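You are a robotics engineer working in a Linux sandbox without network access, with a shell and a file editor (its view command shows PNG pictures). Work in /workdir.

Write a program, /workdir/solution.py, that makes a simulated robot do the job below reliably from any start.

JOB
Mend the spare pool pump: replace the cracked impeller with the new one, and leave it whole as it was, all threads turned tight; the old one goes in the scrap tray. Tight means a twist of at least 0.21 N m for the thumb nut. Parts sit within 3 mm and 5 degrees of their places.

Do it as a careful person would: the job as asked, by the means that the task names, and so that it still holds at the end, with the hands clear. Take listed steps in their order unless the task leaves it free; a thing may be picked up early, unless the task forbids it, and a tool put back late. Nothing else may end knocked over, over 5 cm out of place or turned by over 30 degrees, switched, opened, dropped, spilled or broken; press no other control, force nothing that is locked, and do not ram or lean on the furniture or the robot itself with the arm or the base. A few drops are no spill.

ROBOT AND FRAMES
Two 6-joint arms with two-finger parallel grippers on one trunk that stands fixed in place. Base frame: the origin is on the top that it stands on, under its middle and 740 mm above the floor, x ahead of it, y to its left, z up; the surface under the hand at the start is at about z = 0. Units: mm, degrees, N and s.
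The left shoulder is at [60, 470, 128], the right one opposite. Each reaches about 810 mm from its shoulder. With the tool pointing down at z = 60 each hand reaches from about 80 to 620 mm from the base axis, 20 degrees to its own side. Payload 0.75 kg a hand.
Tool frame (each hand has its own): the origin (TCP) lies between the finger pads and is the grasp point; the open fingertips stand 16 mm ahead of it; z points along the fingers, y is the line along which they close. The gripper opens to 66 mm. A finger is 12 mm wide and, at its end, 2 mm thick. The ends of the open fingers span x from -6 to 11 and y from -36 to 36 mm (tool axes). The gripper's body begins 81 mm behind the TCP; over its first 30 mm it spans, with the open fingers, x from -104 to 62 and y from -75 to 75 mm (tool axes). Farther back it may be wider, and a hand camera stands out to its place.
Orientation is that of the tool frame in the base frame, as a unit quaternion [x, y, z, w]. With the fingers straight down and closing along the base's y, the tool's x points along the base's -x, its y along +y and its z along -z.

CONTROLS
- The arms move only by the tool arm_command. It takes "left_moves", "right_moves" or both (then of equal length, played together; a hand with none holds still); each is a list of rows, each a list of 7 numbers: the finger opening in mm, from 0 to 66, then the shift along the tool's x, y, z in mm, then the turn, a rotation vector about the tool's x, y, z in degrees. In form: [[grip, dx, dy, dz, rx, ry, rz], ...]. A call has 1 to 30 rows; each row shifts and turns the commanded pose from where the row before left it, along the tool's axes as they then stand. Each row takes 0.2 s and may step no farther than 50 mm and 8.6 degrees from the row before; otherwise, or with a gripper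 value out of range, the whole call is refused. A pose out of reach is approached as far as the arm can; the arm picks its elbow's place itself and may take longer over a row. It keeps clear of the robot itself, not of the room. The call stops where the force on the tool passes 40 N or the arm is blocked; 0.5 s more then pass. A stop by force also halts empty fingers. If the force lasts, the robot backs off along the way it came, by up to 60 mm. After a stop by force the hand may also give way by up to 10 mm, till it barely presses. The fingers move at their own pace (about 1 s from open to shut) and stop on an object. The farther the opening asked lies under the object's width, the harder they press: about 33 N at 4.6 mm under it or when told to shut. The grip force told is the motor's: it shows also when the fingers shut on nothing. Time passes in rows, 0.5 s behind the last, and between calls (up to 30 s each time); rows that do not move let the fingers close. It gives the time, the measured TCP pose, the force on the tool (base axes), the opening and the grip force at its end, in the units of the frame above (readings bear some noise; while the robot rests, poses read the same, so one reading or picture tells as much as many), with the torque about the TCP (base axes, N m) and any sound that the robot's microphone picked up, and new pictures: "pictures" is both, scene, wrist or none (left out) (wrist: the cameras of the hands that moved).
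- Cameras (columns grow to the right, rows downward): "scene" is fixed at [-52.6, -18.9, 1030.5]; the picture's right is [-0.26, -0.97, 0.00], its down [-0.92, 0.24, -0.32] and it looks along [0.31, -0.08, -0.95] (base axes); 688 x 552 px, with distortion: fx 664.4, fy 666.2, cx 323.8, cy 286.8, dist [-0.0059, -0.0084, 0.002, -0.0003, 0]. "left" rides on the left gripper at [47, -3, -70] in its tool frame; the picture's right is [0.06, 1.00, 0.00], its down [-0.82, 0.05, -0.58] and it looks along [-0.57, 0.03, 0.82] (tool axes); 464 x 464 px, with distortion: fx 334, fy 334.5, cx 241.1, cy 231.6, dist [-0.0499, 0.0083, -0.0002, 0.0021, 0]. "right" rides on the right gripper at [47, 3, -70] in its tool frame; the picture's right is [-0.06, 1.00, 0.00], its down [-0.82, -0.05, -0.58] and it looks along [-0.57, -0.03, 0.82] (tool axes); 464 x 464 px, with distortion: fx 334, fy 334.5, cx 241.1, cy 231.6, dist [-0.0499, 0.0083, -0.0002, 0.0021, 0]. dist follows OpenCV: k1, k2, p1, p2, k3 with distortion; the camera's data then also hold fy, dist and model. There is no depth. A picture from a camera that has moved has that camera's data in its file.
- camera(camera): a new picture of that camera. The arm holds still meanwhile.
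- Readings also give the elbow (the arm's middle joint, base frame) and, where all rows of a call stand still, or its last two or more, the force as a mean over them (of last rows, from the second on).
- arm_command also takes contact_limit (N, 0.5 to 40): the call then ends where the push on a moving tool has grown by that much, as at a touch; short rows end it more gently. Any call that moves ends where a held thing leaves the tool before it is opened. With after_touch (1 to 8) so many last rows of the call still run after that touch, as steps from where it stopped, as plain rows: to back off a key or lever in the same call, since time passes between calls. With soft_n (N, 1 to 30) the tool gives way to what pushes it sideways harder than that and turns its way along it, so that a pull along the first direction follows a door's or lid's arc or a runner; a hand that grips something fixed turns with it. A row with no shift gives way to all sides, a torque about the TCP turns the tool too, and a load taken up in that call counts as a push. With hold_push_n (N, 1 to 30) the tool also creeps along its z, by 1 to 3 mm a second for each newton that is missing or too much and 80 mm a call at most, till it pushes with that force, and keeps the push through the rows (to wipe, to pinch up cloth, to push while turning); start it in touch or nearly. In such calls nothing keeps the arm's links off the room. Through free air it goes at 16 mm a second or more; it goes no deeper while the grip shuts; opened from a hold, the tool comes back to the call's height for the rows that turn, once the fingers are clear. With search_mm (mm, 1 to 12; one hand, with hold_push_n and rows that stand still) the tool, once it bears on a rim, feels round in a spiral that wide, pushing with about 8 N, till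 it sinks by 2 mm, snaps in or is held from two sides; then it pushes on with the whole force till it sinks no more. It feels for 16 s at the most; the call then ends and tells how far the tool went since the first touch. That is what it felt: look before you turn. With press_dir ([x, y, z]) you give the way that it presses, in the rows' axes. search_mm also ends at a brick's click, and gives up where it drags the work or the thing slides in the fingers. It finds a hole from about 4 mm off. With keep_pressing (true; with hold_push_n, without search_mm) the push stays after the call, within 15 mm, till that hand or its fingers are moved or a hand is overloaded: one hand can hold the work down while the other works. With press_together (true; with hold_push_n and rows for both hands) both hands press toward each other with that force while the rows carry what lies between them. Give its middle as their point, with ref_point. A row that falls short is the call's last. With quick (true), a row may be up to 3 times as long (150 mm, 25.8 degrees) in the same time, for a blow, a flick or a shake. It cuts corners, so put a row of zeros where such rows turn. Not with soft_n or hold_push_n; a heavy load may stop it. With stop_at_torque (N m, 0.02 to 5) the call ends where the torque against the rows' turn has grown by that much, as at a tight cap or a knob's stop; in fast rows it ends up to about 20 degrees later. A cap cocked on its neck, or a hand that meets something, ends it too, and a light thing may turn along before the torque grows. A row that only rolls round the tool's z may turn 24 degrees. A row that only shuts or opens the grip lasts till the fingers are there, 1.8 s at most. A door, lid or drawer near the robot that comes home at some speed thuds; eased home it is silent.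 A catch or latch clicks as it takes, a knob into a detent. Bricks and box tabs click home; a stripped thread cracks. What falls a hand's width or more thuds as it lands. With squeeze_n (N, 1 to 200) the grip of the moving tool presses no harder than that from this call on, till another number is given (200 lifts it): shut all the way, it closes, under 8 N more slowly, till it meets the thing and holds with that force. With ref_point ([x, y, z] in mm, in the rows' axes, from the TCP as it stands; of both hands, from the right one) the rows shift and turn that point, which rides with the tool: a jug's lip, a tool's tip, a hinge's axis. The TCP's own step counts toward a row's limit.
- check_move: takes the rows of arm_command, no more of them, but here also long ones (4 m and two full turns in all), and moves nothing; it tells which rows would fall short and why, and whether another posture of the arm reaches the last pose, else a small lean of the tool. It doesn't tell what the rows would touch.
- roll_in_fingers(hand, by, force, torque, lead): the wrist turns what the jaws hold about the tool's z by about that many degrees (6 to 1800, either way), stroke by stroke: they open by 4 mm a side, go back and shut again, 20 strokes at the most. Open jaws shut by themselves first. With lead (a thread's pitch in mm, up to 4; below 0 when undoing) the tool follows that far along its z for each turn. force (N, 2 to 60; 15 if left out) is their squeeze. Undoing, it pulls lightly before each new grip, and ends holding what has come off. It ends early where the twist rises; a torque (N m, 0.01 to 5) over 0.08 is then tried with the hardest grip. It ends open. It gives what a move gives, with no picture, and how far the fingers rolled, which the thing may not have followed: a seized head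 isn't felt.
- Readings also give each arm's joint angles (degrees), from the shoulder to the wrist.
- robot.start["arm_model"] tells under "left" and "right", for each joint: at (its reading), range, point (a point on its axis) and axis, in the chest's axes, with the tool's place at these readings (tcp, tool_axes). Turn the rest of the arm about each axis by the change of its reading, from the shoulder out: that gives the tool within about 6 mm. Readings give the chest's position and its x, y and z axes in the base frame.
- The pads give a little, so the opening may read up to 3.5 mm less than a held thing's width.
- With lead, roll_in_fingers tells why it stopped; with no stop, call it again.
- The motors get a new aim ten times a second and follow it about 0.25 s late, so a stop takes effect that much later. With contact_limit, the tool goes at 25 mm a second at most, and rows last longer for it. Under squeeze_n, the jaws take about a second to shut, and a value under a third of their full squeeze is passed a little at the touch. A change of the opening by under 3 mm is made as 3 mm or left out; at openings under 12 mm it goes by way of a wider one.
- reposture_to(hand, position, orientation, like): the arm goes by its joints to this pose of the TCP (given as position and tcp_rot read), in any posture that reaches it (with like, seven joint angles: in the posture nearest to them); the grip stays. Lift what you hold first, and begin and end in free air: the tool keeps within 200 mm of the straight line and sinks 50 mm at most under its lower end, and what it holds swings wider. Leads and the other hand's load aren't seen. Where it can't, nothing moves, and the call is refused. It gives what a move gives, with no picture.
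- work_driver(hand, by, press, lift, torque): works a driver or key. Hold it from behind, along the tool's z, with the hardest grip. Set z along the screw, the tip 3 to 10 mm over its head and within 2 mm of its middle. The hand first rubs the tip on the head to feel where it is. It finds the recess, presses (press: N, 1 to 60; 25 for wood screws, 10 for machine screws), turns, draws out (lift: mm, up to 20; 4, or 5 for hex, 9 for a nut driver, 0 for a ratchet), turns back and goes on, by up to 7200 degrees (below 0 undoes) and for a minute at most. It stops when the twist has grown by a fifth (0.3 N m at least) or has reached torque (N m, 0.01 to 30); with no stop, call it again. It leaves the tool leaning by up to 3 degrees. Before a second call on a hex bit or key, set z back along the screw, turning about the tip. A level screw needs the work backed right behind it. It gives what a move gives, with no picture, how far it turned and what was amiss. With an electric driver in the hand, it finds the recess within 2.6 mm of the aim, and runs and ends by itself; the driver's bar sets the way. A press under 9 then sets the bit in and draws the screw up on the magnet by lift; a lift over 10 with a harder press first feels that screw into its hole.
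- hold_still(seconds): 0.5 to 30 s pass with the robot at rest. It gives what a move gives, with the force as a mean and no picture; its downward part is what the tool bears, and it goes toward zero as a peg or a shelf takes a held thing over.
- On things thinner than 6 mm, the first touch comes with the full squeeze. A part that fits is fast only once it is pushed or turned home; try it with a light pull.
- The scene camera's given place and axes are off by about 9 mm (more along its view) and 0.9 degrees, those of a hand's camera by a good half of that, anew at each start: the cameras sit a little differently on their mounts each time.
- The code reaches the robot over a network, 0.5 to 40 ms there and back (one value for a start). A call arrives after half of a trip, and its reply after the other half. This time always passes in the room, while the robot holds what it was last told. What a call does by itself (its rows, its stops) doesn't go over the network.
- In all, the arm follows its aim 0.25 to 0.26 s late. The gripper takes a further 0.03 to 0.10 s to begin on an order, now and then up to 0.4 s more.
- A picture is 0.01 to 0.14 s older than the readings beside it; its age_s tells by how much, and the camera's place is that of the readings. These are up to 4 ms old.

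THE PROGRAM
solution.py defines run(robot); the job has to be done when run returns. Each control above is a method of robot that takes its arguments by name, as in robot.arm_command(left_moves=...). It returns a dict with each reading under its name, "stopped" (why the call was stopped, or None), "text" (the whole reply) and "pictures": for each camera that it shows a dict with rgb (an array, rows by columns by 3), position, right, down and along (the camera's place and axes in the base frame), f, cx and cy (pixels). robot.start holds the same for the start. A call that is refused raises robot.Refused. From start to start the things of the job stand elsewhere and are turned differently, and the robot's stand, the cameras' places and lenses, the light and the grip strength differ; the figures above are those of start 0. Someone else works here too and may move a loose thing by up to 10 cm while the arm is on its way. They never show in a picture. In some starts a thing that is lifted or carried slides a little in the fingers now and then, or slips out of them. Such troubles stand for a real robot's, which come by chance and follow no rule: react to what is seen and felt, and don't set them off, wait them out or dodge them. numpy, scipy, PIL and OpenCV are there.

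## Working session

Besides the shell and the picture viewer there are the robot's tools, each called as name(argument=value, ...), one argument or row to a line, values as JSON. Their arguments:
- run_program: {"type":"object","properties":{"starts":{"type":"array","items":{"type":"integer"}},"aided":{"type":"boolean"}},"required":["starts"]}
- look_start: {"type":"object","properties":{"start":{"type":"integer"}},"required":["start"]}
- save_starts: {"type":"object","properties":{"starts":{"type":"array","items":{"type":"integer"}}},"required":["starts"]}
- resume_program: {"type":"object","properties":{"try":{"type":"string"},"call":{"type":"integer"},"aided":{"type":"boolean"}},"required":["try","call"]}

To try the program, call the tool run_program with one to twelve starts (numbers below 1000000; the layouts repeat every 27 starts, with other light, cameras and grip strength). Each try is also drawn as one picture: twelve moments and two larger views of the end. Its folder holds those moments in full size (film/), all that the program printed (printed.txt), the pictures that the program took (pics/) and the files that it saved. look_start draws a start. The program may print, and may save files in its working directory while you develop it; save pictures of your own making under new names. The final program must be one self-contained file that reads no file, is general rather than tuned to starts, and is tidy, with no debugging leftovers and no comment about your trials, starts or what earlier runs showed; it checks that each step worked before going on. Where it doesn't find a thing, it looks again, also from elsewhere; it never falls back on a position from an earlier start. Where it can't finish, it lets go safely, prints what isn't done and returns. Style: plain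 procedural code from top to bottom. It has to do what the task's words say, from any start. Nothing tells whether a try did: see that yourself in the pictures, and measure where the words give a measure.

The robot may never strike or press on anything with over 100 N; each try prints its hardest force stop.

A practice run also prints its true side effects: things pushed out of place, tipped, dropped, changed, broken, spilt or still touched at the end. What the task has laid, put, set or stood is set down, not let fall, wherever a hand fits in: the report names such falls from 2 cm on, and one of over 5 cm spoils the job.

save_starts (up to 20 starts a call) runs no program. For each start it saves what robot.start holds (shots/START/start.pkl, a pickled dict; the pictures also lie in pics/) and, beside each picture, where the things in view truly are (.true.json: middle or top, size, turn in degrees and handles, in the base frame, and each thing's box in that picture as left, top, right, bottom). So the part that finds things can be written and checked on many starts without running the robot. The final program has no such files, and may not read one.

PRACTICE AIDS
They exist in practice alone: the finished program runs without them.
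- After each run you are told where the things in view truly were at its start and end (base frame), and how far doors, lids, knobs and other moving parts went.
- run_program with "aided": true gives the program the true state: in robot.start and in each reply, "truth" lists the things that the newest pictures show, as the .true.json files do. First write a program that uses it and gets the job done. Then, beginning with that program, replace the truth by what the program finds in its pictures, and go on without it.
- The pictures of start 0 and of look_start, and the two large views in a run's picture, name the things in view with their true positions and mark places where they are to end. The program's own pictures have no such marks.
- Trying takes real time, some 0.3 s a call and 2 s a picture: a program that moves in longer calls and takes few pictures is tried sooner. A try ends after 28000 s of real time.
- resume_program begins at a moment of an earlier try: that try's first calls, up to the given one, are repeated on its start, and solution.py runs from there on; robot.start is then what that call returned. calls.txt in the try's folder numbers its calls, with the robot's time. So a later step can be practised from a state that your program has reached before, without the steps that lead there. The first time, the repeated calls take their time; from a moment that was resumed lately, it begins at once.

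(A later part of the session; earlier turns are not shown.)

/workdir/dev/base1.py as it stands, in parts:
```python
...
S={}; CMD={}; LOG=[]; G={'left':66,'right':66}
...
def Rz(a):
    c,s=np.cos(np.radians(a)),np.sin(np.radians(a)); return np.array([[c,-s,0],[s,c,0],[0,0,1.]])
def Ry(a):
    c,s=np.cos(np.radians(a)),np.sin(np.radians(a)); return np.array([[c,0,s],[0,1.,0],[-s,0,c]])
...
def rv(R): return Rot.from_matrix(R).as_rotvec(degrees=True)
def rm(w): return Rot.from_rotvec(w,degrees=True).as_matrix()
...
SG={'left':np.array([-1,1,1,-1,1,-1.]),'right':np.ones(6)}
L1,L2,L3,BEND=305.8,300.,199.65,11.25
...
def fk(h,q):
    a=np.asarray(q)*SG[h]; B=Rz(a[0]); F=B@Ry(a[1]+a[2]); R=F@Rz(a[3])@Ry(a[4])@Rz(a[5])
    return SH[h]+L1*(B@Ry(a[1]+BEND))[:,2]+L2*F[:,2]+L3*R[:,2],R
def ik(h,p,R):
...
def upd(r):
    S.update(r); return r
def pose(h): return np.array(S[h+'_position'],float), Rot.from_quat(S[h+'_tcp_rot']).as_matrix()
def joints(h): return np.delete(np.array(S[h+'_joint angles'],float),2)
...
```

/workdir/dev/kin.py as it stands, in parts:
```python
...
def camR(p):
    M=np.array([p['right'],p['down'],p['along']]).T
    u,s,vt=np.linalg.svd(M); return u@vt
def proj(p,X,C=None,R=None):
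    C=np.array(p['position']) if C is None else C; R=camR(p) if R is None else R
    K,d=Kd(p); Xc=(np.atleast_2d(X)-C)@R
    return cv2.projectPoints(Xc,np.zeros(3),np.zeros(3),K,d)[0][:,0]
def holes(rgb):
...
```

run_program(
  starts=[0,6,9,12],
  aided=true,
)

```text
start 0: the program ran to its end; ended at 85 s after 55 calls; force stops 0; side effects: none; picture: runs/006_start0/film.png
truly, at the start (base frame, mm): new impeller middle [168.0, -18.0, 16.0], turned -116.0 degrees; pump diffuser middle [277.0, 106.0, 161.0], turned -90.0 degrees; pump housing middle [264.0, 106.0, 181.0], turned -90.0 degrees; thumb nut middle [232.0, 152.0, 202.0], turned -90.0 degrees; thumb nut middle [323.0, 152.0, 202.0], turned -90.0 degrees; thumb nut middle [232.0, 61.0, 202.0], turned -90.0 degrees; thumb nut middle [323.0, 61.0, 202.0], turned -90.0 degrees; cracked impeller middle [277.0, 106.0, 158.0], turned -90.0 degrees; spare scrap top [257.0, -244.0, 4.0], turned -90.0 degrees; scrap tray middle [257.0, -244.0, 15.0], turned -90.0 degrees; leaflet middle [478.0, -194.0, 133.0], turned -95.0 degrees
truly, at the end (base frame, mm): new impeller middle [168.0, -18.0, 16.0], turned -116.0 degrees; pump diffuser middle [277.0, 106.0, 161.0], turned -90.0 degrees; pump housing middle [264.0, 106.0, 181.0], turned -90.0 degrees; thumb nut middle [232.0, 152.0, 202.0], turned -90.0 degrees; thumb nut middle [323.0, 152.0, 202.0], turned -90.0 degrees; thumb nut middle [232.0, 61.0, 202.0], turned -90.0 degrees; thumb nut middle [323.0, 61.0, 202.0], turned -90.0 degrees; cracked impeller middle [277.0, 106.0, 158.0], turned -90.0 degrees; spare scrap top [257.0, -244.0, 4.0], turned -90.0 degrees; scrap tray middle [257.0, -244.0, 15.0], turned -90.0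 degrees; leaflet middle [478.0, -194.0, 133.0], turned -95.0 degrees
  2.4] F [4.9, 0.6, 4.7] [-0.04, 0.07, -0.04] t 2.8
pose cmd-meas [ 0.57 -0.25 -0.89 -0.16 -0.66  0.12] dp [-0.73 -4.84  8.71] F [-3.1, 5.5, -3.9] [0.11, 0.09, 0.06] t 18.1
pose cmd-meas [ 0.17 -0.54 -0.75  0.03 -0.1   0.2 ] dp [-1.01 -1.3   8.14] F [-3.8, 7.3, -4.6] [-0.08, -0.01, -0.08] t 20.1
pose cmd-meas [ 0.05 -1.27 -0.47 -0.08 -0.16 -0.51] dp [-0.84  1.37 11.44] F [-0.3, 0.8, -3.5] [-0.14, -0.01, 0.07] t 21.8
pose cmd-meas [ 0.53 -0.36 -0.87 -0.32 -0.09  0.52] dp [-1.92 -1.56  7.15] F [-3.2, 8.4, -7.6] [-0.07, -0.05, -0.11] t 24.3
pose cmd-meas [ 0.1  -1.39  0.27 -0.01 -0.67 -0.6 ] dp [-1.59  2.17  7.73] F [3.6, -6.1, 4.5] [0.03, 0.14, 0.09] t 26.6
pose cmd-meas [-0.45 -0.11 -1.47  0.1   0.39 -0.34] dp [2.2  1.68 7.51] F [-7.8, 11.1, -8.5] [-0.11, -0.06, 0.08] t 32.1
pose cmd-meas [ 0.25 -1.43 -0.16  0.14 -0.11  0.27] dp [-4.    2.43 10.5 ] F [6.6, -7.3, 7.2] [0.04, 0.13, -0.09] t 36.4
pose cmd-meas [-0.29 -1.42  0.01  0.11 -0.5  -0.47] dp [-0.42  3.66 10.63] F [5.6, -7.8, 5.3] [0.11, 0.09, 0.06] t 39.8
pose cmd-meas [ 0.26 -1.29  0.21 -0.1  -0.43  0.5 ] dp [-2.77  2.14  7.56] F [4.5, -4.1, 4.2] [0.11, 0.04, -0.07] t 42.7
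pose cmd-meas [-0.03 -0.37  0.   -0.12 -0.23 -0.24] dp [0.42 0.85 2.75] F [-0.8, -0.2, 2.8] [0.15, 0.03, 0.1] t 44.8
pose cmd-meas [ 0.26 -0.2  -0.9  -0.16 -0.06  0.5 ] dp [-0.54 -1.05  6.42] F [-3.5, 7.1, -6.9] [-0.11, 0.0, -0.11] t 48.7
pose cmd-meas [-0.09 -1.28  0.26 -0.14 -0.52 -0.17] dp [-0.78  2.97  8.32] F [3.0, -7.5, 4.2] [0.13, 0.09, 0.07] t 54.2
pose cmd-meas [ 0.21 -0.27 -0.95  0.1   0.03  0.29] dp [-1.42 -0.87  6.05] F [-5.0, 9.0, -7.4] [-0.13, -0.02, -0.06] t 57.9
pose cmd-meas [ 0.4  -1.51  0.25 -0.09 -0.72  0.67] dp [-3.57  0.38 10.69] F [4.9, -7.5, 4.3] [0.1, 0.09, -0.09] t 62.5
pose cmd-meas [-0.34 -1.47  0.31  0.18 -0.3  -0.39] dp [-0.75  4.11  8.2 ] F [3.0, -7.3, 5.4] [0.05, 0.17, 0.03] t 66.0
pose cmd-meas [-0.26 -0.3  -1.    0.03 -0.01  0.43] dp [ 2.45 -0.37  7.85] F [-3.9, 7.1, -5.3] [-0.03, -0.11, -0.08] t 68.3
pose cmd-meas [ 0.4  -1.56  0.6  -0.22 -0.81 -0.24] dp [-3.64  2.36  7.09] F [3.9, -5.6, 4.7] [0.07, 0.15, 0.03] t 70.4
pose cmd-meas [ 0.24 -0.6  -0.39 -0.   -0.09 -0.35] dp [-2.03  0.43  5.96] F [-2.7, 5.9, -6.8] [-0.05, -0.03, 0.06] t 72.0
pose cmd-meas [-0.19 -0.54 -0.56  0.05  0.    0.71] dp [0.59 0.61 6.68] F [-4.9, 7.7, -6.7] [-0.06, -0.1, -0.08] t 74.1
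pose cmd-meas [-0.28 -1.43  0.06  0.22 -0.33 -0.17] dp [-1.05  3.65  9.64] F [3.4, -7.9, 5.3] [0.15, 0.02, 0.09] t 78.6
real 65.33331274986267

start 6: the program ran to its end; ended at 178 s after 108 calls; force stops 0; side effects: none; picture: runs/006_start6/film.png
truly, at the start (base frame, mm): new impeller middle [111.0, -115.0, 16.0], turned 162.0 degrees; pump housing middle [264.0, 35.0, 181.0], turned -90.0 degrees; thumb nut middle [232.0, 81.0, 202.0], turned -90.0 degrees; thumb nut middle [323.0, 81.0, 202.0], turned -90.0 degrees; thumb nut middle [232.0, -10.0, 202.0], turned -90.0 degrees; thumb nut middle [323.0, -10.0, 202.0], turned -90.0 degrees; spare scrap top [257.0, -315.0, 4.0], turned -90.0 degrees; leaflet middle [492.0, -287.0, 133.0], turned -82.0 degrees; scrap tray middle [257.0, -315.0, 15.0], turned -90.0 degrees
truly, at the end (base frame, mm): new impeller middle [111.0, -115.0, 16.0], turned 162.0 degrees; pump diffuser middle [277.0, 35.0, 161.0], turned -90.0 degrees; pump housing middle [264.0, 35.0, 181.0], turned -90.0 degrees; thumb nut middle [232.0, 81.0, 202.0], turned -90.0 degrees; thumb nut middle [323.0, 81.0, 202.0], turned -90.0 degrees; thumb nut middle [232.0, -10.0, 202.0], turned -90.0 degrees; thumb nut middle [323.0, -10.0, 202.0], turned -90.0 degrees; cracked impeller middle [277.0, 35.0, 158.0], turned -90.0 degrees; spare scrap top [257.0, -315.0, 4.0], turned -90.0 degrees; scrap tray middle [257.0, -315.0, 15.0], turned -90.0 degrees; leaflet middle [492.0, -287.0, 133.0], turned -82.0 degrees
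t 80.2
pose cmd-meas [ 0.32 -0.75 -0.48  0.13 -0.69 -0.36] dp [-2.47  2.14 10.2 ] F [-4.2, -8.3, -5.0] [-0.12, 0.06, -0.07] t 105.0
pose cmd-meas [-0.18 -0.46 -1.06 -0.04  0.03 -0.53] dp [ 1.97  0.19 11.43] F [-7.0, -11.1, -7.8] [0.07, -0.08, -0.09] t 107.9
pose cmd-meas [ 0.25 -1.96 -0.08 -0.05 -0.31  0.42] dp [-3.6  -3.14 17.65] F [5.8, 12.4, 5.7] [-0.08, 0.09, 0.1] t 112.4
pose cmd-meas [-0.38 -1.78  0.18  0.21 -0.3  -0.43] dp [-0.51 -5.4  14.16] F [3.8, 10.5, 6.8] [-0.16, 0.05, -0.08] t 115.0
pose cmd-meas [ 0.24 -0.46 -1.11 -0.05  0.09  0.32] dp [-2.22  1.39 11.33] F [-3.5, -13.0, -7.1] [0.08, -0.08, 0.04] t 117.9
pose cmd-meas [-0.29 -0.26 -1.65  0.15  0.44 -0.52] dp [ 1.6  -1.06 11.49] F [-6.6, -12.3, -8.3] [0.11, -0.05, -0.1] t 123.6
pose cmd-meas [ 0.17 -0.67 -0.73  0.09 -0.09  0.39] dp [-1.83 -0.21 10.17] F [-3.2, -10.3, -5.3] [0.0, 0.0, 0.1] t 128.5
pose cmd-meas [-0.32 -2.35  0.54  0.08 -0.63 -0.34] dp [ 0.3  -5.42 18.61] F [6.4, 14.1, 6.8] [-0.14, 0.03, -0.07] t 131.4
pose cmd-meas [ 0.24 -0.8  -0.61  0.04 -0.1   0.44] dp [-2.41 -0.5  10.87] F [-5.0, -14.0, -8.8] [0.1, 0.03, 0.15] t 133.7
pose cmd-meas [ 0.36 -2.2   0.13 -0.01 -0.3   0.52] dp [-4.61 -3.36 18.94] F [6.1, 14.1, 6.2] [-0.13, -0.01, 0.09] t 135.9
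pose cmd-meas [ 0.1  -1.25 -0.72  0.16 -0.07  0.3 ] dp [-2.1  -0.29 16.53] F [0.2, -0.6, -1.1] [0.09, -0.09, 0.05] t 137.6
pose cmd-meas [-0.16 -0.43 -1.21  0.15  0.15 -0.23] dp [ 0.99  0.06 11.36] F [-5.8, -12.0, -7.0] [0.07, -0.05, -0.07] t 143.3
pose cmd-meas [-0.26 -0.84 -0.35  0.12 -0.61  0.42] dp [ 1.49 -0.75  9.72] F [-6.1, -13.9, -10.2] [0.06, -0.01, 0.11] t 148.0
pose cmd-meas [-0.35 -1.57 -0.24  0.11 -0.43 -0.59] dp [ 0.92 -4.27 15.41] F [4.4, 12.2, 7.3] [-0.11, 0.06, -0.07] t 150.1
pose cmd-meas [ 0.16 -0.42 -1.07 -0.09  0.21  0.32] dp [-1.35  0.34  9.13] F [-2.2, -6.9, -3.9] [0.04, -0.05, 0.08] t 153.9
pose cmd-meas [-0.33 -1.89  0.01  0.09 -0.44 -0.49] dp [ 0.15 -5.23 16.47] F [5.5, 12.7, 7.3] [-0.13, 0.05, -0.09] t 158.6
pose cmd-meas [ 0.25 -0.54 -0.83 -0.05 -0.17  0.78] dp [-1.78  1.3   9.63] F [-5.0, -12.8, -7.5] [0.12, -0.02, 0.08] t 161.9
pose cmd-meas [-0.4  -0.99 -0.23  0.13 -0.64 -0.17] dp [ 2.74 -1.5  10.98] F [-5.0, -9.2, -6.1] [-0.14, 0.04, -0.1] t 165.7
pose cmd-meas [-0.28 -1.36  0.04 -0.05 -0.29  0.57] dp [ 0.91 -4.55 11.73] F [4.3, 6.9, 5.6] [-0.08, 0.12, 0.12] t 169.0
pose cmd-meas [ 0.16 -0.91  0.77 -0.26 -0.76  0.06] dp [-0.78 -0.92  4.47] F [0.3, 1.3, 3.5] [-0.1, 0.07, 0.0] t 170.6
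real 135.21218729019165

start 9: the program ran to its end; ended at 175 s after 108 calls; force stops 0; side effects: none; picture: runs/006_start9/film.png
truly, at the start (base frame, mm): new impeller middle [146.0, -81.0, 16.0], turned 54.0 degrees; pump housing middle [334.0, 35.0, 181.0], turned -90.0 degrees; thumb nut middle [303.0, 81.0, 202.0], turned -90.0 degrees; thumb nut middle [394.0, 81.0, 202.0], turned -90.0 degrees; thumb nut middle [303.0, -10.0, 202.0], turned -90.0 degrees; thumb nut middle [394.0, -10.0, 202.0], turned -90.0 degrees; spare scrap top [328.0, -315.0, 4.0], turned -90.0 degrees; scrap tray middle [328.0, -315.0, 15.0], turned -90.0 degrees; leaflet middle [540.0, -297.0, 133.0], turned -75.0 degrees
truly, at the end (base frame, mm): new impeller middle [146.0, -81.0, 16.0], turned 54.0 degrees; pump diffuser middle [348.0, 35.0, 161.0], turned -90.0 degrees; pump housing middle [334.0, 35.0, 181.0], turned -90.0 degrees; thumb nut middle [303.0, 81.0, 202.0], turned -90.0 degrees; thumb nut middle [394.0, 81.0, 202.0], turned -90.0 degrees; thumb nut middle [303.0, -10.0, 202.0], turned -90.0 degrees; thumb nut middle [394.0, -10.0, 202.0], turned -90.0 degrees; spare scrap top [328.0, -315.0, 4.0], turned -90.0 degrees; scrap tray middle [328.0, -315.0, 15.0], turned -90.0 degrees; leaflet middle [540.0, -297.0, 133.0], turned -75.0 degrees
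 t 77.7
pose cmd-meas [ 0.25 -0.34 -1.21  0.02 -0.37 -0.37] dp [-0.76  2.77 10.67] F [-5.3, -9.3, -7.0] [-0.13, 0.13, -0.05] t 100.2
pose cmd-meas [-0.27 -0.33 -1.3   0.06  0.19 -0.37] dp [ 1.89 -0.63 10.81] F [-8.3, -11.3, -6.3] [-0.03, -0.05, -0.13] t 102.8
pose cmd-meas [ 0.39 -1.21 -0.82 -0.13  0.27  0.53] dp [-4.38 -1.06 16.44] F [8.3, 12.0, 7.8] [-0.07, 0.09, 0.14] t 105.5
pose cmd-meas [ 0.45 -0.18 -1.82 -0.21  0.37  0.71] dp [-2.6   2.38 11.82] F [-6.7, -14.8, -8.7] [-0.09, -0.03, 0.07] t 109.0
pose cmd-meas [-0.27 -2.06 -0.08  0.18 -0.25 -0.21] dp [-0.64 -4.36 20.77] F [6.0, 12.8, 3.9] [0.05, 0.06, -0.06] t 113.9
pose cmd-meas [-0.11 -2.1   0.32  0.08 -0.36  0.2 ] dp [-2.76 -5.36 17.21] F [6.6, 13.7, 7.9] [0.05, -0.11, 0.1] t 115.8
pose cmd-meas [-0.18 -1.96  0.38  0.16 -0.47  0.33] dp [-1.64 -5.48 15.97] F [8.2, 12.2, 7.3] [-0.11, 0.0, 0.04] t 117.5
pose cmd-meas [ 0.09 -0.45 -1.11 -0.07  0.03  0.4 ] dp [-0.41  0.58 10.85] F [-7.0, -12.9, -9.0] [0.1, -0.04, 0.06] t 119.2
pose cmd-meas [ 0.19 -1.45 -0.83  0.02  0.27  0.42] dp [-3.76 -3.26 17.01] F [7.9, 14.9, 8.4] [-0.12, -0.02, 0.07] t 121.7
pose cmd-meas [-0.19 -0.42 -1.1   0.09 -0.12 -0.48] dp [ 1.27 -0.29 10.45] F [-5.0, -7.8, -5.4] [-0.1, 0.07, -0.07] t 126.0
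pose cmd-meas [ 0.04 -2.15  0.33 -0.09 -0.46  0.67] dp [-2.3  -3.67 18.96] F [7.9, 15.7, 8.0] [-0.16, -0.02, 0.07] t 130.1
pose cmd-meas [ 0.25 -0.53 -0.94 -0.26  0.03  0.63] dp [-1.74  1.07 10.71] F [-1.5, -3.9, -0.8] [-0.12, 0.02, 0.05] t 134.2
pose cmd-meas [-0.17 -1.69 -0.35 -0.04 -0.42 -0.28] dp [-0.41 -3.3  17.99] F [2.3, 4.4, -0.1] [0.06, -0.08, -0.11] t 139.1
pose cmd-meas [-0.17 -1.92  0.13  0.16 -0.65 -0.23] dp [-1.13 -3.85 17.32] F [6.7, 12.1, 6.6] [-0.15, 0.04, -0.1] t 141.0
pose cmd-meas [ 0.25 -0.48 -1.23 -0.15  0.04  0.59] dp [-1.47  0.75 11.09] F [-3.0, -7.0, -3.3] [-0.08, 0.04, 0.08] t 143.8
pose cmd-meas [-0.25 -1.8  -0.18  0.36 -0.08 -0.3 ] dp [-2.04 -4.63 17.99] F [7.3, 11.6, 5.8] [-0.01, -0.03, -0.1] t 147.3
pose cmd-meas [ 0.18 -0.54 -0.98  0.12 -0.2   0.27] dp [-1.52  1.2  10.65] F [-6.1, -10.1, -5.9] [-0.09, 0.08, 0.08] t 151.0
pose cmd-meas [ 0.29 -0.64 -1.52  0.01  0.63  0.42] dp [-3.2  -0.54 14.44] F [3.9, 7.1, 4.0] [-0.02, 0.08, 0.11] t 155.5
pose cmd-meas [-0.23 -1.63 -0.21  0.29 -0.14 -0.28] dp [-1.3  -3.82 15.86] F [6.7, 11.8, 6.0] [-0.09, 0.04, -0.08] t 161.6
pose cmd-meas [ 0.23 -0.42 -0.99 -0.1  -0.2   0.21] dp [-1.38  1.29 10.97] F [-6.6, -14.5, -9.0] [0.05, -0.08, 0.06] t 167.3
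real 133.39264369010925

start 12: the program ran to its end; ended at 91 s after 55 calls; force stops 0; side effects: none; picture: runs/006_start12/film.png
truly, at the start (base frame, mm): new impeller middle [213.0, -21.0, 16.0], turned 158.0 degrees; pump diffuser middle [383.0, 71.0, 161.0], turned -90.0 degrees; pump housing middle [370.0, 71.0, 181.0], turned -90.0 degrees; thumb nut middle [338.0, 116.0, 202.0], turned -90.0 degrees; thumb nut middle [429.0, 116.0, 202.0], turned -90.0 degrees; thumb nut middle [338.0, 25.0, 202.0], turned -90.0 degrees; thumb nut middle [429.0, 25.0, 202.0], turned -90.0 degrees; spare scrap top [363.0, -279.0, 4.0], turned -90.0 degrees; scrap tray middle [363.0, -279.0, 15.0], turned -90.0 degrees; leaflet middle [583.0, -225.0, 133.0], turned -88.0 degrees
truly, at the end (base frame, mm): new impeller middle [213.0, -21.0, 16.0], turned 158.0 degrees; pump diffuser middle [383.0, 71.0, 161.0], turned -90.0 degrees; pump housing middle [370.0, 71.0, 181.0], turned -90.0 degrees; thumb nut middle [338.0, 116.0, 202.0], turned -90.0 degrees; thumb nut middle [429.0, 116.0, 202.0], turned -90.0 degrees; thumb nut middle [338.0, 25.0, 202.0], turned -90.0 degrees; thumb nut middle [429.0, 25.0, 202.0], turned -90.0 degrees; cracked impeller middle [383.0, 71.0, 158.0], turned -90.0 degrees; spare scrap top [363.0, -279.0, 4.0], turned -90.0 degrees; scrap tray middle [363.0, -279.0, 15.0], turned -90.0 degrees; leaflet middle [583.0, -225.0, 133.0], turned -88.0 degrees
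-0.6  2.1] F [5.3, 1.6, 5.4] [0.03, 0.05, 0.11] t 2.8
pose cmd-meas [-0.25 -0.58 -0.95 -0.03 -0.48 -0.15] dp [ 2.87 -0.34 11.11] F [-7.2, 7.4, -4.7] [0.07, 0.14, 0.1] t 19.0
pose cmd-meas [ 0.22 -0.02 -1.89  0.11  0.63  0.54] dp [-1.33 -1.98 10.24] F [-8.2, 11.1, -8.3] [-0.07, -0.02, -0.07] t 21.1
pose cmd-meas [ 0.15 -1.26 -0.45  0.08  0.21 -0.54] dp [-3.58  1.7  12.84] F [5.6, -6.1, 4.5] [-0.02, 0.0, 0.11] t 22.8
pose cmd-meas [ 0.19 -1.62 -0.09 -0.04 -0.28  0.4 ] dp [-3.79  2.6  14.45] F [7.2, -9.4, 7.0] [0.06, 0.1, -0.11] t 26.2
pose cmd-meas [-0.4  -0.44 -1.14  0.2   0.   -0.58] dp [2.03 1.44 9.55] F [-7.6, 8.2, -8.3] [-0.14, 0.01, 0.05] t 30.9
pose cmd-meas [-0.26 -0.35 -1.41  0.24  0.17 -0.63] dp [ 1.58  0.87 10.69] F [-5.3, 4.3, -5.1] [0.14, 0.08, 0.14] t 34.2
pose cmd-meas [ 0.36 -1.63 -0.11 -0.08 -0.21  0.44] dp [-3.73  0.08 13.82] F [8.4, -8.3, 3.4] [0.11, 0.05, -0.1] t 37.7
pose cmd-meas [-0.19 -0.35 -1.25 -0.01 -0.06 -0.35] dp [ 1.62  0.29 10.12] F [-9.1, 8.2, -8.2] [-0.01, -0.11, 0.15] t 41.6
pose cmd-meas [ 0.32 -0.48 -0.86  0.11 -0.05  0.58] dp [-2.49 -1.71  9.13] F [-5.8, 10.1, -6.4] [-0.09, 0.01, -0.12] t 46.9
pose cmd-meas [ 0.3  -1.89  0.34  0.04 -0.5   0.58] dp [-4.93  1.91 13.63] F [8.4, -8.7, 6.8] [0.05, 0.08, -0.13] t 48.8
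pose cmd-meas [-0.2  -0.42 -1.23  0.22  0.04 -0.41] dp [ 1.    0.43 10.65] F [-9.2, 10.7, -8.4] [-0.07, -0.04, 0.13] t 50.6
pose cmd-meas [ 0.29 -1.86  0.16 -0.19 -0.42  0.55] dp [-4.3   2.45 14.43] F [6.7, -8.6, 5.4] [0.0, 0.03, -0.11] t 53.5
pose cmd-meas [-0.29 -0.5  -0.84  0.15 -0.05 -0.56] dp [0.62 1.68 8.84] F [-7.3, 8.8, -9.3] [-0.08, -0.11, 0.18] t 56.6
pose cmd-meas [-0.24 -1.67  0.14  0.15 -0.48 -0.47] dp [-1.9   4.22 13.84] F [8.4, -9.7, 6.6] [0.06, 0.13, 0.09] t 60.1
pose cmd-meas [ 0.41 -0.42 -0.93  0.01 -0.2   0.43] dp [-1.6  -2.84  8.55] F [-6.4, 10.4, -7.6] [-0.07, -0.05, -0.12] t 64.6
pose cmd-meas [-0.1  -0.6  -0.63  0.07 -0.34 -0.48] dp [0.93 0.44 8.86] F [-10.4, 11.3, -9.4] [-0.07, -0.08, 0.15] t 69.1
pose cmd-meas [ 0.34 -1.73 -0.18 -0.15 -0.1   0.46] dp [-4.28  1.24 15.87] F [8.1, -8.1, 4.9] [0.04, -0.04, -0.07] t 73.5
pose cmd-meas [ 0.21 -1.6   0.11 -0.07 -0.57  0.64] dp [-3.56  1.85 13.19] F [6.9, -9.1, 5.3] [0.14, 0.02, -0.09] t 76.2
pose cmd-meas [-0.3  -0.78 -0.33  0.14 -0.59 -0.42] dp [1.25 0.75 8.37] F [-6.1, 5.8, -4.5] [0.05, 0.03, 0.12] t 80.9
pose cmd-meas [-0.36 -0.51 -0.79  0.22 -0.45 -0.47] dp [2.56 0.72 9.85] F [-7.7, 7.9, -6.5] [0.06, 0.12, 0.08] t 84.2
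real 68.68061208724976
```

```bash
cd /workdir; cat > dev/an2.py <<'EOF'
import sys; sys.path.insert(0,'/workdir/dev')
from base1 import *
from kin import Kd,camR,proj,holes
def mount(h):
    s=1 if h=='left' else -1
    return np.array([47,-3*s,-70.])
def load(run,h):
    D=pickle.load(open(run+'/log.pkl','rb'))
    c=np.mean([t['centre'] for t in D['start']['truth'] if t['name']=='thumb nut'],0)
    obs=[];Ms=[]
    for l in D['log']:
        if l['h']!=h: continue
        r=l['r']; p=r['pictures'][h]; upd(r); P,R=pose(h)
        Ms.append(np.r_[R.T@(p['position']-P),rv(R.T@camR(p))])
    M=np.mean(Ms,0); Rm=rm(M[3:]); tm=M[:3]
    for l in D['log']:
        if l['h']!=h or l['tag']!='pump': continue
        r=l['r']; p=r['pictures'][h]; upd(r); P,R=pose(h); R=camR(p)@Rm.T
        q=ik(h,P,R); H=holes(p['rgb'])
        if len(H)==0: continue
        N=np.array([[c[0]+a*45.25,c[1]+b*45.25,211] for a in(-1,1) for b in(-1,1)])
        uv=proj(p,N); d=np.linalg.norm(uv[:,None]-H[None,:,:2],axis=2); j=d.argmin(0); k=d.min(0)<45
        obs.append(dict(q=q,p=p,j=j[k],uv=H[k,:2],lag=ik(h,*l['cmd'])-q,P=P,R=R))
    return c,obs,tm,Rm
def grav(h,q):
    a=q*SG[h]; s1=np.sin(np.radians(a[1]+BEND)); s2=np.sin(np.radians(a[1]+a[2])); 
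    F=Ry(a[1]+a[2]); z=(F@Rz(a[3])@Ry(a[4]))[:,2]
    t3=z[0]*0.08; t2=0.45*s2+t3; t1=0.75*s1+t2
    ax=F[:,2]; t4=0.08*np.cross(z,[0,0,-1])@ax
    return np.array([0,t1,t2,t4*SG[h][3],t3,0])
if __name__=='__main__':
  for run,h in [('0','left'),('6','left'),('6','right'),('9','left'),('9','right'),('12','left')]:
    c,obs,tm,Rm=load('runs/006_start'+run,h)
    lag0=np.mean([o['lag'] for o in obs],0)
    print('==',run,h,len(obs),sum(len(o['j']) for o in obs),tm,rv(Rm))
    def res(x,use):
        x=x*use; out=[]
        for o in obs:
            q=o['q']+x[:6]+x[15:21]*grav(h,o['q'])*3+x[21:27]*np.clip((o['lag']-lag0)/0.3,-1,1)
            P,R=fk(h,q); P=P+R@x[27:30]+x[30:33]; 
            C=P+R@(tm+x[6:9]); Rc=R@rm(x[9:12])@Rm
            N=np.array([[c[0]+a*(45.25+x[14])+x[12],c[1]+b*(45.25+x[14])+x[13],211] for a in(-1,1) for b in(-1,1)])
            out.append((proj(o['p'],N[o['j']],C,Rc)-o['uv']).ravel())
        return np.concatenate(out+[x*w])
    w=np.r_[[.05]*6,[.03]*3,[.3]*3,1,1,.1,[.05]*6,[.1]*6,[.1]*3,[.03]*3]
    for name,idx in (('off',range(15)),('off+base',[*range(15),30,31,32]),('off+base+grav',[*range(21),30,31,32]),('+backlash',[*range(27),30,31,32])):
        use=np.zeros(33); use[list(idx)]=1
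        s=least_squares(res,np.zeros(33),args=(use,),loss='soft_l1',f_scale=0.5); x=s.x*use
        print(name,'rms %.2f med %.2f'%(s.fun[:-33].std(),np.median(np.abs(s.fun[:-33]))),'off',x[:6],'cam',x[6:12],'pump',x[12:15],'base',x[30:33], *(['g',x[15:21]] if use[15] else []),*(['bl',x[21:27]] if use[21] else []))
EOF
python3 dev/an2.py
```

```text
== 0 left 20 62 [ 47.3   -2.71 -70.6 ] [-28.05 -26.42  83.67]
off rms 0.77 med 0.21 off [ 1.12  0.14  0.01 -3.46  0.73 -4.24] cam [-2.78 -2.88  0.92  0.25  0.07  0.13] pump [-3.08  1.81  0.41] base [-0. -0. -0.]
off+base rms 0.77 med 0.19 off [ 1.17  0.02 -0.02 -3.45  0.85 -4.19] cam [-2.64 -2.83  0.98  0.28  0.03  0.13] pump [-0.    0.    0.41] base [ 3.8  -2.15 -0.95]
off+base+grav rms 0.76 med 0.18 off [ 1.13 -0.12 -0.79 -3.43  0.98 -4.23] cam [-2.62 -2.89  1.93  0.26  0.05  0.13] pump [-0.    0.    0.47] base [ 3.62 -2.43 -0.68] g [0.   0.06 0.47 0.9  0.52 0.  ]
+backlash rms 0.77 med 0.19 off [ 1.13 -0.09 -0.39 -3.45  0.88 -4.22] cam [-2.74 -2.97  2.01  0.22  0.09  0.13] pump [-0.    0.    0.44] base [ 3.46 -2.37 -0.38] g [-0.    0.02  0.25 -1.59  0.27  0.  ] bl [ 0.02 -0.    0.    0.03 -0.02  0.  ]
== 6 left 20 58 [ 48.69  -2.86 -69.54] [-28.09 -26.39  83.54]
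off rms 0.40 med 0.17 off [ 0.79  0.37 -0.35 -2.98  1.37 -2.46] cam [-7.8  -1.38 -3.77 -0.53  0.19  0.08] pump [-1.53  2.77  0.31] base [ 0.  0. -0.]
off+base rms 0.39 med 0.16 off [ 0.89  0.24 -0.34 -2.97  1.52 -2.37] cam [-7.62 -1.29 -3.5  -0.49  0.13  0.08] pump [-0.    0.    0.27] base [ 2.77 -3.21 -0.88]
off+base+grav rms 0.37 med 0.16 off [ 0.91 -0.02 -0.52 -2.96  1.36 -2.36] cam [-7.61 -1.42  2.54 -0.53  0.12  0.08] pump [-0.    0.    0.26] base [ 2.38 -2.76  3.99] g [ 0.    0.06  0.13  3.45  4.7  -0.  ]
+backlash rms 0.35 med 0.14 off [ 0.91  0.05 -0.32 -2.97  1.31 -2.36] cam [-7.56 -1.33  1.9  -0.5   0.09  0.08] pump [-0.    0.    0.25] base [ 2.34 -2.61  3.9 ] g [-0.    0.05  0.02  1.66  4.13  0.  ] bl [ 0.01  0.    0.01 -0.01  0.01  0.06]
== 6 right 20 60 [ 46.95   2.73 -69.51] [-26.91 -28.51  90.13]
off rms 5.60 med 0.22 off [ 0.57 -0.23 -0.06 -1.7  -0.15 -4.44] cam [ 7.06  1.76  6.81 -0.   -0.16 -0.12] pump [-0.15 -0.16  0.58] base [ 0. -0. -0.]
off+base rms 5.59 med 0.24 off [ 0.63 -0.27 -0.15 -1.69 -0.05 -4.39] cam [ 7.04  1.82  6.25  0.02 -0.17 -0.12] pump [-0.   -0.    0.54] base [ 0.9   0.39 -1.49]
off+base+grav rms 5.63 med 0.22 off [ 0.59 -0.03 -0.23 -1.66  0.18 -4.42] cam [ 7.09  1.83  2.82  0.03 -0.19 -0.12] pump [-0.   -0.    0.55] base [ 1.09  1.17 -4.52] g [ 0.   -0.07  0.02  1.54 -3.11 -0.  ]
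+backlash rms 5.63 med 0.22 off [ 0.6   0.03 -0.54 -1.65  0.21 -4.4 ] cam [ 7.08  1.87  2.76  0.04 -0.19 -0.12] pump [-0.   -0.    0.56] base [ 1.16  0.93 -4.64] g [ 0.   -0.07  0.19  0.58 -3.24 -0.  ] bl [0.   0.02 0.02 0.   0.02 0.01]
== 9 left 20 42 [ 47.24  -2.87 -70.51] [-28.04 -26.45  83.68]
off rms 0.33 med 0.23 off [-0.72 -0.01 -0.45  2.73 -1.38  1.04] cam [ 2.49  0.25 -2.42 -0.51 -0.9  -0.03] pump [ 5.   -2.07  0.19] base [-0. -0.  0.]
off+base rms 0.28 med 0.20 off [-0.89  0.16 -0.3   2.79 -1.82  0.87] cam [ 2.01  0.45 -2.51 -0.46 -0.71 -0.03] pump [ 0.01 -0.    0.32] base [-7.31  3.18  2.34]
off+base+grav rms 0.27 med 0.19 off [-0.92  0.61 -0.06  2.8  -1.85  0.84] cam [ 1.99  0.43 -4.11 -0.47 -0.71 -0.03] pump [ 0.01 -0.    0.29] base [-7.83  3.33  1.58] g [-0.   -0.11 -0.25 -2.74 -0.73 -0.  ]
+backlash rms 0.23 med 0.16 off [-0.9   0.55  0.49  2.88 -2.05  0.86] cam [ 1.92  0.51 -3.41 -0.45 -0.7  -0.03] pump [ 0.01 -0.    0.29] base [-7.44  3.82  3.09] g [ 0.   -0.12 -0.44 -4.62 -0.76  0.  ] bl [ 0.01 -0.   -0.02 -0.04 -0.01  0.03]
== 9 right 18 28 [ 47.03   3.   -69.5 ] [-26.89 -28.53  90.28]
off rms 0.83 med 0.37 off [ 0.08  0.07 -0.44  1.56 -1.73 -2.79] cam [ 0.18 -0.23  4.45 -0.2  -0.19 -0.07] pump [2.75 3.01 0.31] base [0. 0. 0.]
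off+base rms 0.77 med 0.26 off [-0.5   0.21 -0.88  1.55 -1.96 -3.35] cam [-0.64 -0.17  2.31 -0.12  0.06 -0.09] pump [0.01 0.   0.13] base [-8.69 -1.38 -4.06]
off+base+grav rms 0.76 med 0.30 off [-0.49  0.28  0.24  1.51 -2.35 -3.35] cam [-0.79 -0.15  2.6  -0.11  0.1  -0.09] pump [0.01 0.   0.09] base [-9.09 -2.09 -2.59] g [-0.   -0.01 -0.66 -4.77  1.18  0.  ]
+backlash rms 0.73 med 0.17 off [-0.48 -0.25  0.37  1.46 -2.15 -3.33] cam [-0.95 -0.08  4.81 -0.07  0.19 -0.09] pump [0.01 0.   0.27] base [-8.9  -1.61 -1.06] g [ 0.    0.05 -0.55 -3.81 -0.04 -0.  ] bl [ 0.04  0.03  0.02  0.03 -0.02  0.12]
== 12 left 19 38 [ 47.29  -2.9  -70.47] [-28.08 -26.47  83.63]
off rms 1.12 med 0.20 off [-0.85 -0.   -0.01  1.99  0.58  1.41] cam [-0.7   7.04 -5.67 -0.41  0.08 -0.09] pump [-0.1  -0.04  0.55] base [ 0.  0. -0.]
off+base rms 1.11 med 0.20 off [-0.73  0.08  0.15  2.04  0.44  1.53] cam [-0.71  6.89 -5.05 -0.44  0.08 -0.09] pump [-0.   -0.    0.55] base [0.94 1.22 2.25]
off+base+grav rms 1.12 med 0.19 off [-0.71  0.3   1.06  2.04  0.26  1.54] cam [-0.67  6.91 -5.67 -0.43  0.06 -0.09] pump [-0.   -0.    0.52] base [0.82 1.55 2.76] g [ 0.   -0.06 -0.57 -1.87  0.06 -0.  ]
+backlash rms 1.10 med 0.23 off [-0.68  0.44  1.17  2.    0.33  1.58] cam [-0.57  7.02 -5.98 -0.4  -0.01 -0.1 ] pump [-0.   -0.    0.46] base [1.06 1.4  2.84] g [ 0.   -0.09 -0.65 -2.34 -0.55 -0.  ] bl [ 0.    0.01  0.02 -0.02  0.02  0.08]
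```

```bash
cd /workdir; cat > dev/an3.py <<'EOF'
import sys; sys.path.insert(0,'/workdir/dev')
from an2 import *
from scipy.ndimage import map_coordinates, gaussian_filter
def und(p,uv):
    K,d=Kd(p); return cv2.undistortPoints(np.array(uv,float).reshape(-1,1,2),K,d)[:,0]
def corners(p):
    g=p['rgb'].astype(float).mean(2); bg=np.median(g[150:230,200:280]); m=(gaussian_filter(g,1)<bg*0.55).astype(np.uint8)
    m=cv2.morphologyEx(m,cv2.MORPH_OPEN,np.ones((4,4),np.uint8)); out=[]
    n,lab=cv2.connectedComponents(m)
    for side,(x0,x1) in ((-1,(0,238)),(1,(238,464))):
        mm=m.copy(); mm[:,:x0]=0; mm[:,x1:]=0; mm[:150]=0; mm[330:]=0
        c=max(cv2.findContours(mm,cv2.RETR_EXTERNAL,cv2.CHAIN_APPROX_NONE)[0],key=cv2.contourArea)[:,0].astype(float)
        A=c[np.argmax(-c[:,1]-side*c[:,0]*0.8)]; B=c[np.argmax(-side*c[:,0]+0.03*c[:,1]-(c[:,1]>A[1]+50)*99)]
        near=lambda P,dist,sel: c[sel][np.argmin(np.abs(np.linalg.norm(c[sel]-P,axis=1)-dist))]
        O=near(A,60,(side*(c[:,0]-A[0])>20)&(c[:,1]<A[1]+45)); I=near(B,80,(c[:,1]>B[1]+40)&(side*(c[:,0]-B[0])<45))
        L=[]
        for a,b in ((O,A),(A,B),(B,I)):
            d=(b-a)/np.linalg.norm(b-a); nrm=np.array([-d[1],d[0]]); pts=[]
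            for t in np.linspace(0.2,0.8,15):
                s=np.arange(-5,5.01,0.25); q=a+(b-a)*t+s[:,None]*nrm; v=map_coordinates(g,q.T[::-1],order=1)
                w=(v-v[:4].mean())/(v[-4:].mean()-v[:4].mean()); pts.append(a+(b-a)*t+nrm*(5.125-w.sum()*0.25))
            u=und(p,pts); l=cv2.fitLine(u.astype(np.float32),cv2.DIST_L1,0,1e-6,1e-6).ravel().astype(float)
            L.append(np.cross([l[2],l[3],1],[l[2]+l[0],l[3]+l[1],1]))
        X=[np.cross(L[0],L[1]),np.cross(L[1],L[2])]; out.append(([x/x[2] for x in X],L))
    return out
cams={('0','left'):[-2.64,-2.83,0.98,0.28,0.03,0.13],('6','left'):[-7.62,-1.29,-3.5,-0.49,0.13,0.08],('6','right'):[7.04,1.82,6.25,0.02,-0.17,-0.12],('9','left'):[2.01,0.45,-2.51,-0.46,-0.71,-0.03],('12','left'):[-0.71,6.89,-5.05,-0.44,0.08,-0.09]}
for (run,h),x in cams.items():
    c,obs,tm,Rm=load('runs/006_start'+run,h); x=np.array(x); C=tm+x[:3]; Rc=rm(x[3:])@Rm
    D=pickle.load(open('runs/006_start'+run+'/log.pkl','rb'))
    ob=[(l['r'][h+'_grip_width'],corners(l['r']['pictures'][h])) for l in D['log'] if l['h']==h and l['tag']=='grip']
    o=[]
    for k in (0,1):
        def f(v):
            r=[]
            for w,cs in ob:
                for side,(X,L) in zip((-1,1),cs):
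                    P=Rc.T@(np.array([v[0],side*(w/2+v[1])+v[3],v[2]])-C); r+=list((P[:2]/P[2]-X[k][:2])*334)
            return r
        s=least_squares(f,[0,0,16,0],loss='soft_l1'); o.append((s.x,np.median(np.abs(s.fun))))
    # edge planes: inner edge lies in y=+-w/2+dy ; report x at z=-30 ; outer edge: image direction
    e=[]
    for w,cs in ob[:2]:
        for side,(X,L) in zip((-1,1),cs):
            n=Rc@L[2]; y=side*(w/2+o[1][0][1])+o[1][0][3]; z=o[1][0][2]-30
            e.append(C[0]-(n[1]*(y-C[1])+n[2]*(z-C[2]))/n[0])
    n=[(Rc@L[0])*[1,side,1] for w,cs in ob for side,(X,L) in zip((-1,1),cs)]; n=np.array([v/np.linalg.norm(v) for v in n]); d=np.linalg.svd(n)[2][-1]
    print(run,h,[w for w,_ in ob],'A',o[0][0],'%.2f'%o[0][1],'B',o[1][0],'%.2f'%o[1][1],'inner x 30 back',np.array(e),'outer dir',d/-d[2])
EOF
python3 dev/an3.py
```

```text
0 left [66.0, 45.1, 25.1, 65.8] A [ 8.7  -0.06 15.93 -0.4 ] 0.31 B [-1.53 -0.17 15.59 -0.32] 0.12 inner x 30 back [-5.79 -7.4  -3.15 -6.05] outer dir [ 0.27  0.23 -1.  ]
6 left [66.0, 45.0, 25.0, 66.0] A [ 8.4  -0.16 15.2  -0.04] 0.59 B [-1.52 -0.07 15.63 -0.05] 0.08 inner x 30 back [-6.54 -7.51 -4.25 -6.03] outer dir [ 0.39 -0.42 -1.  ]Traceback (most recent call last):
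  File "/workdir/dev/an3.py", line 30, in <module>
    ob=[(l['r'][h+'_grip_width'],corners(l['r']['pictures'][h])) for l in D['log'] if l['h']==h and l['tag']=='grip']
                                 ~~~~~~~^^^^^^^^^^^^^^^^^^^^^^^
  File "/workdir/dev/an3.py", line 15, in corners
    O=near(A,60,(side*(c[:,0]-A[0])>20)&(c[:,1]<A[1]+45)); I=near(B,80,(c[:,1]>B[1]+40)&(side*(c[:,0]-B[0])<45))
  File "/workdir/dev/an3.py", line 14, in <lambda>
    near=lambda P,dist,sel: c[sel][np.argmin(np.abs(np.linalg.norm(c[sel]-P,axis=1)-dist))]
                                   ~~~~~~~~~^^^^^^^^^^^^^^^^^^^^^^^^^^^^^^^^^^^^^^^^^^^^^^
    return _wrapfunc(a, 'argmin', axis=axis, out=out, **kwds)
    return bound(*args, **kwds)
ValueError: attempt to get argmin of an empty sequence
```

```bash
cd /workdir; python3 - <<'EOF'
import pickle,numpy as np
from PIL import Image
ims=[]
for run,h in (('0','left'),('6','right'),('9','left'),('12','left')):
    D=pickle.load(open(f'runs/006_start{run}/log.pkl','rb'))
    g=[l['r']['pictures'][h]['rgb'] for l in D['log'] if l['h']==h and l['tag']=='grip']
    ims.append(np.vstack([g[0],g[2]]))
Image.fromarray(np.hstack(ims)).resize((1392,696)).save('pics/m.png')
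EOF
```

```text
(no output)
```

View /workdir/pics/m.png

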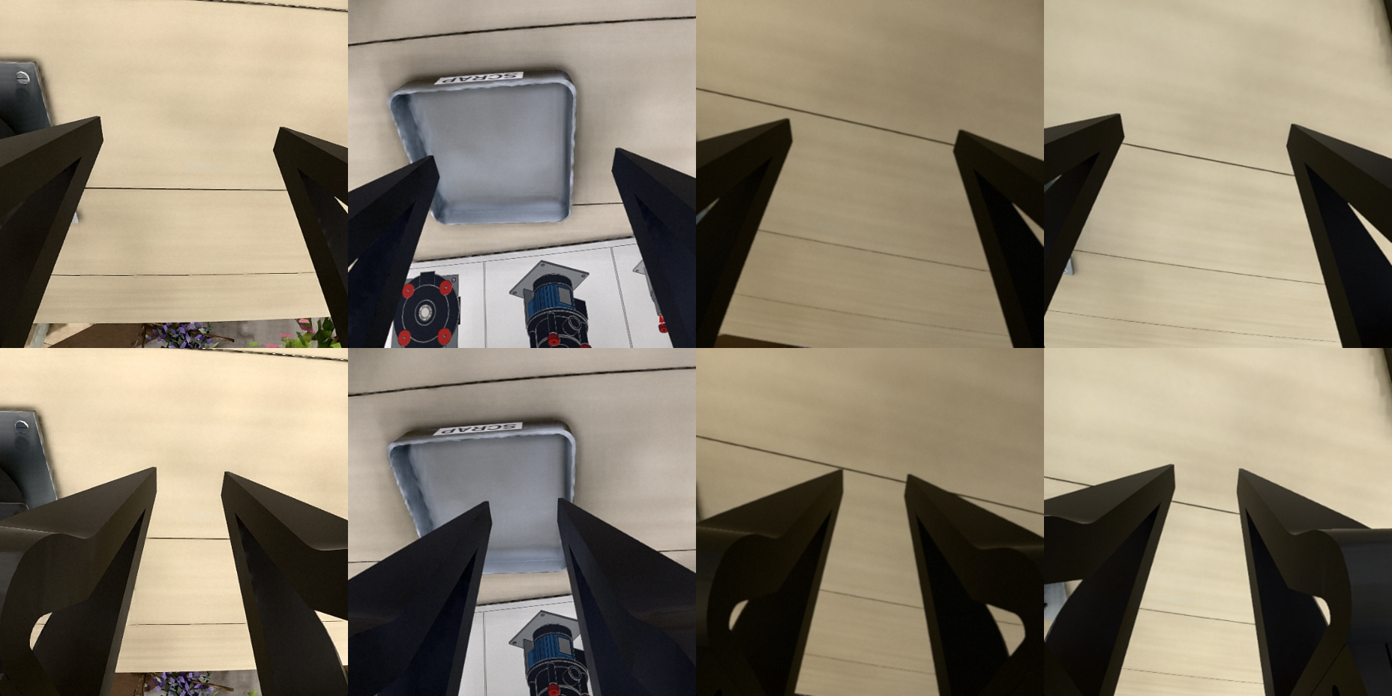

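```bash
cd /workdir; cat > dev/an4.py <<'EOF'
import sys; sys.path.insert(0,'/workdir/dev')
from an2 import *
def jac(h,q):
    p,R=fk(h,q); J=[]
    for i in range(6):
        d=np.zeros(6); d[i]=0.01; p2,R2=fk(h,q+d); J.append(np.r_[(p2-p)/1000,np.radians(rv(R2@R.T))]/np.radians(0.01))
    return np.array(J).T
for run,h in [('0','left'),('6','left'),('6','right'),('9','left'),('9','right'),('12','left')]:
    D=pickle.load(open('runs/006_start'+run+'/log.pkl','rb')); T=[];Lg=[];Gv=[]
    for l in D['log']:
        if l['h']!=h: continue
        upd(l['r']); q=ik(h,*pose(h)); q=(q+joints(h))/2
        T.append(jac(h,q).T@np.r_[S[h+'_ft_force'],S[h+'_torque']]); Lg.append(ik(h,*l['cmd'])-q); Gv.append(grav(h,q))
    T,Lg,Gv=map(np.array,(T,Lg,Gv)); print('==',run,h)
    o=[]
    for j in range(6):
        A=np.c_[T[:,j],Gv[:,j]] if j in(1,2,4) else np.c_[T[:,j]]
        A=np.c_[A,np.ones(len(A))]
        x=np.linalg.lstsq(A,Lg[:,j],rcond=None)[0]
        o.append('j%d %s sd %.2f |tau| %.2f'%(j,x,(A@x-Lg[:,j]).std(),np.percentile(np.abs(T[:,j]),75)))
    print('\n'.join(o))
EOF
python3 dev/an4.py
```

```text
== 0 left
j0 [-0.57  0.09] sd 0.21 |tau| 0.29
j1 [ 0.55 -2.3   0.46] sd 0.42 |tau| 0.78
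j2 [-0.15  1.21 -0.83] sd 0.24 |tau| 2.75
j3 [ 0.24 -0.03] sd 0.13 |tau| 0.10
j4 [ 0.04 -8.66 -0.14] sd 0.15 |tau| 1.80
j5 [-2.99  0.05] sd 0.22 |tau| 0.08
== 6 left
j0 [-0.41 -0.04] sd 0.20 |tau| 0.42
j1 [ 0.53 -3.43  1.38] sd 0.33 |tau| 1.59
j2 [-0.13 -0.12 -0.64] sd 0.31 |tau| 3.61
j3 [0.01 0.01] sd 0.10 |tau| 0.18
j4 [ 0.04  1.93 -0.04] sd 0.25 |tau| 2.68
j5 [-2.83  0.03] sd 0.20 |tau| 0.11
== 6 right
j0 [-0.53 -0.02] sd 0.19 |tau| 0.34
j1 [ 0.38 -1.9   0.39] sd 0.34 |tau| 1.52
j2 [ -0.13 -10.41   4.32] sd 0.31 |tau| 3.76
j3 [-0.2   0.01] sd 0.11 |tau| 0.16
j4 [ 0.03  7.49 -0.41] sd 0.24 |tau| 3.06
j5 [-2.29 -0.01] sd 0.20 |tau| 0.10
== 9 left
j0 [-0.59  0.08] sd 0.21 |tau| 0.44
j1 [ 0.37 -2.15  0.66] sd 0.41 |tau| 1.37
j2 [-0.12 -2.79  0.83] sd 0.18 |tau| 3.57
j3 [0.39 0.05] sd 0.09 |tau| 0.19
j4 [ 0.   -7.43 -0.02] sd 0.13 |tau| 2.75
j5 [-2.98 -0.02] sd 0.19 |tau| 0.11
== 9 right
j0 [-0.19  0.06] sd 0.19 |tau| 0.33
j1 [ 0.44 -2.16  0.7 ] sd 0.43 |tau| 1.38
j2 [-0.13  1.77 -1.4 ] sd 0.39 |tau| 3.69
j3 [0.31 0.  ] sd 0.14 |tau| 0.19
j4 [ 0.02 -3.19 -0.02] sd 0.28 |tau| 3.11
j5 [-2.94  0.05] sd 0.16 |tau| 0.10
== 12 left
j0 [-0.57  0.04] sd 0.16 |tau| 0.39
j1 [ 0.4  -2.01  0.61] sd 0.43 |tau| 1.26
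j2 [-0.14 -5.23  1.79] sd 0.32 |tau| 3.28
j3 [0.29 0.03] sd 0.11 |tau| 0.21
j4 [ 0.02  1.39 -0.17] sd 0.26 |tau| 2.52
j5 [-3.27  0.02] sd 0.14 |tau| 0.11
```

```bash
cd /workdir; cat > dev/an4.py <<'EOF'
import sys; sys.path.insert(0,'/workdir/dev')
from an2 import *
for run,h in [('0','left'),('6','left'),('6','right'),('9','left'),('9','right'),('12','left')]:
    D=pickle.load(open('runs/006_start'+run+'/log.pkl','rb')); Q=[];Lg=[];Gv=[];F=[]
    for l in D['log']:
        if l['h']!=h or l['tag']!='pump': continue
        upd(l['r']); q=joints(h)
        Q.append(q); Lg.append(ik(h,*l['cmd'])-q); Gv.append(grav(h,q))
    Q,Lg,Gv=map(np.array,(Q,Lg,Gv)); print('==',run,h)
    dq=np.diff(Q,axis=0); Lg=Lg[1:]; Gv=Gv[1:]
    o=[]
    for j in range(6):
        k=np.abs(dq[:,j])>2
        A=np.c_[np.sign(dq[:,j]),Gv[:,j]] if j in(1,2,4) else np.c_[np.sign(dq[:,j])]
        x=np.linalg.lstsq(A[k],Lg[k,j],rcond=None)[0]
        o.append('j%d %s sd %.2f'%(j,x,(A[k]@x-Lg[k,j]).std()))
    print(' | '.join(o))
EOF
python3 dev/an4.py
```

```text
== 0 left
j0 [0.3] sd 0.11 | j1 [ 0.54 -1.45] sd 0.21 | j2 [ 0.4  -0.73] sd 0.26 | j3 [-0.1] sd 0.00 | j4 [  0.01 -15.56] sd 0.13 | j5 [0.31] sd 0.15
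== 6 left
j0 [0.27] sd 0.12 | j1 [ 0.65 -1.26] sd 0.15 | j2 [ 0.49 -1.67] sd 0.27 | j3 [0.] sd nan | j4 [0.09 2.31] sd 0.24 | j5 [0.34] sd 0.10
== 6 right
j0 [0.25] sd 0.03 | j1 [ 0.64 -1.5 ] sd 0.21 | j2 [ 0.34 -0.84] sd 0.44 | j3 [0.05] sd 0.00 | j4 [  0.06 -10.72] sd 0.24 | j5 [0.26] sd 0.14
== 9 left
j0 [0.29] sd 0.03 | j1 [ 0.64 -1.41] sd 0.14 | j2 [ 0.4  -0.85] sd 0.20 | j3 [0.07] sd 0.02 | j4 [ 0.06 -8.59] sd 0.13 | j5 [0.33] sd 0.15
== 9 right
j0 [0.23] sd 0.04 | j1 [ 0.72 -1.24] sd 0.20 | j2 [ 0.49 -1.33] sd 0.35 | j3 [0.36] sd 0.00 | j4 [ 0.06 -5.41] sd 0.30 | j5 [0.26] sd 0.13
== 12 left
j0 [0.25] sd 0.08 | j1 [ 0.61 -1.31] sd 0.17 | j2 [ 0.41 -1.04] sd 0.31 | j3 [0.09] sd 0.11 | j4 [ 0.07 -6.3 ] sd 0.28 | j5 [0.35] sd 0.13
numpy/_core/_methods.py:222: RuntimeWarning: Degrees of freedom <= 0 for slice
  ret = _var(a, axis=axis, dtype=dtype, out=out, ddof=ddof,
numpy/_core/_methods.py:180: RuntimeWarning: invalid value encountered in divide
  arrmean = um.true_divide(arrmean, div, out=arrmean,
numpy/_core/_methods.py:214: RuntimeWarning: invalid value encountered in scalar divide
  ret = ret.dtype.type(ret / rcount)
```

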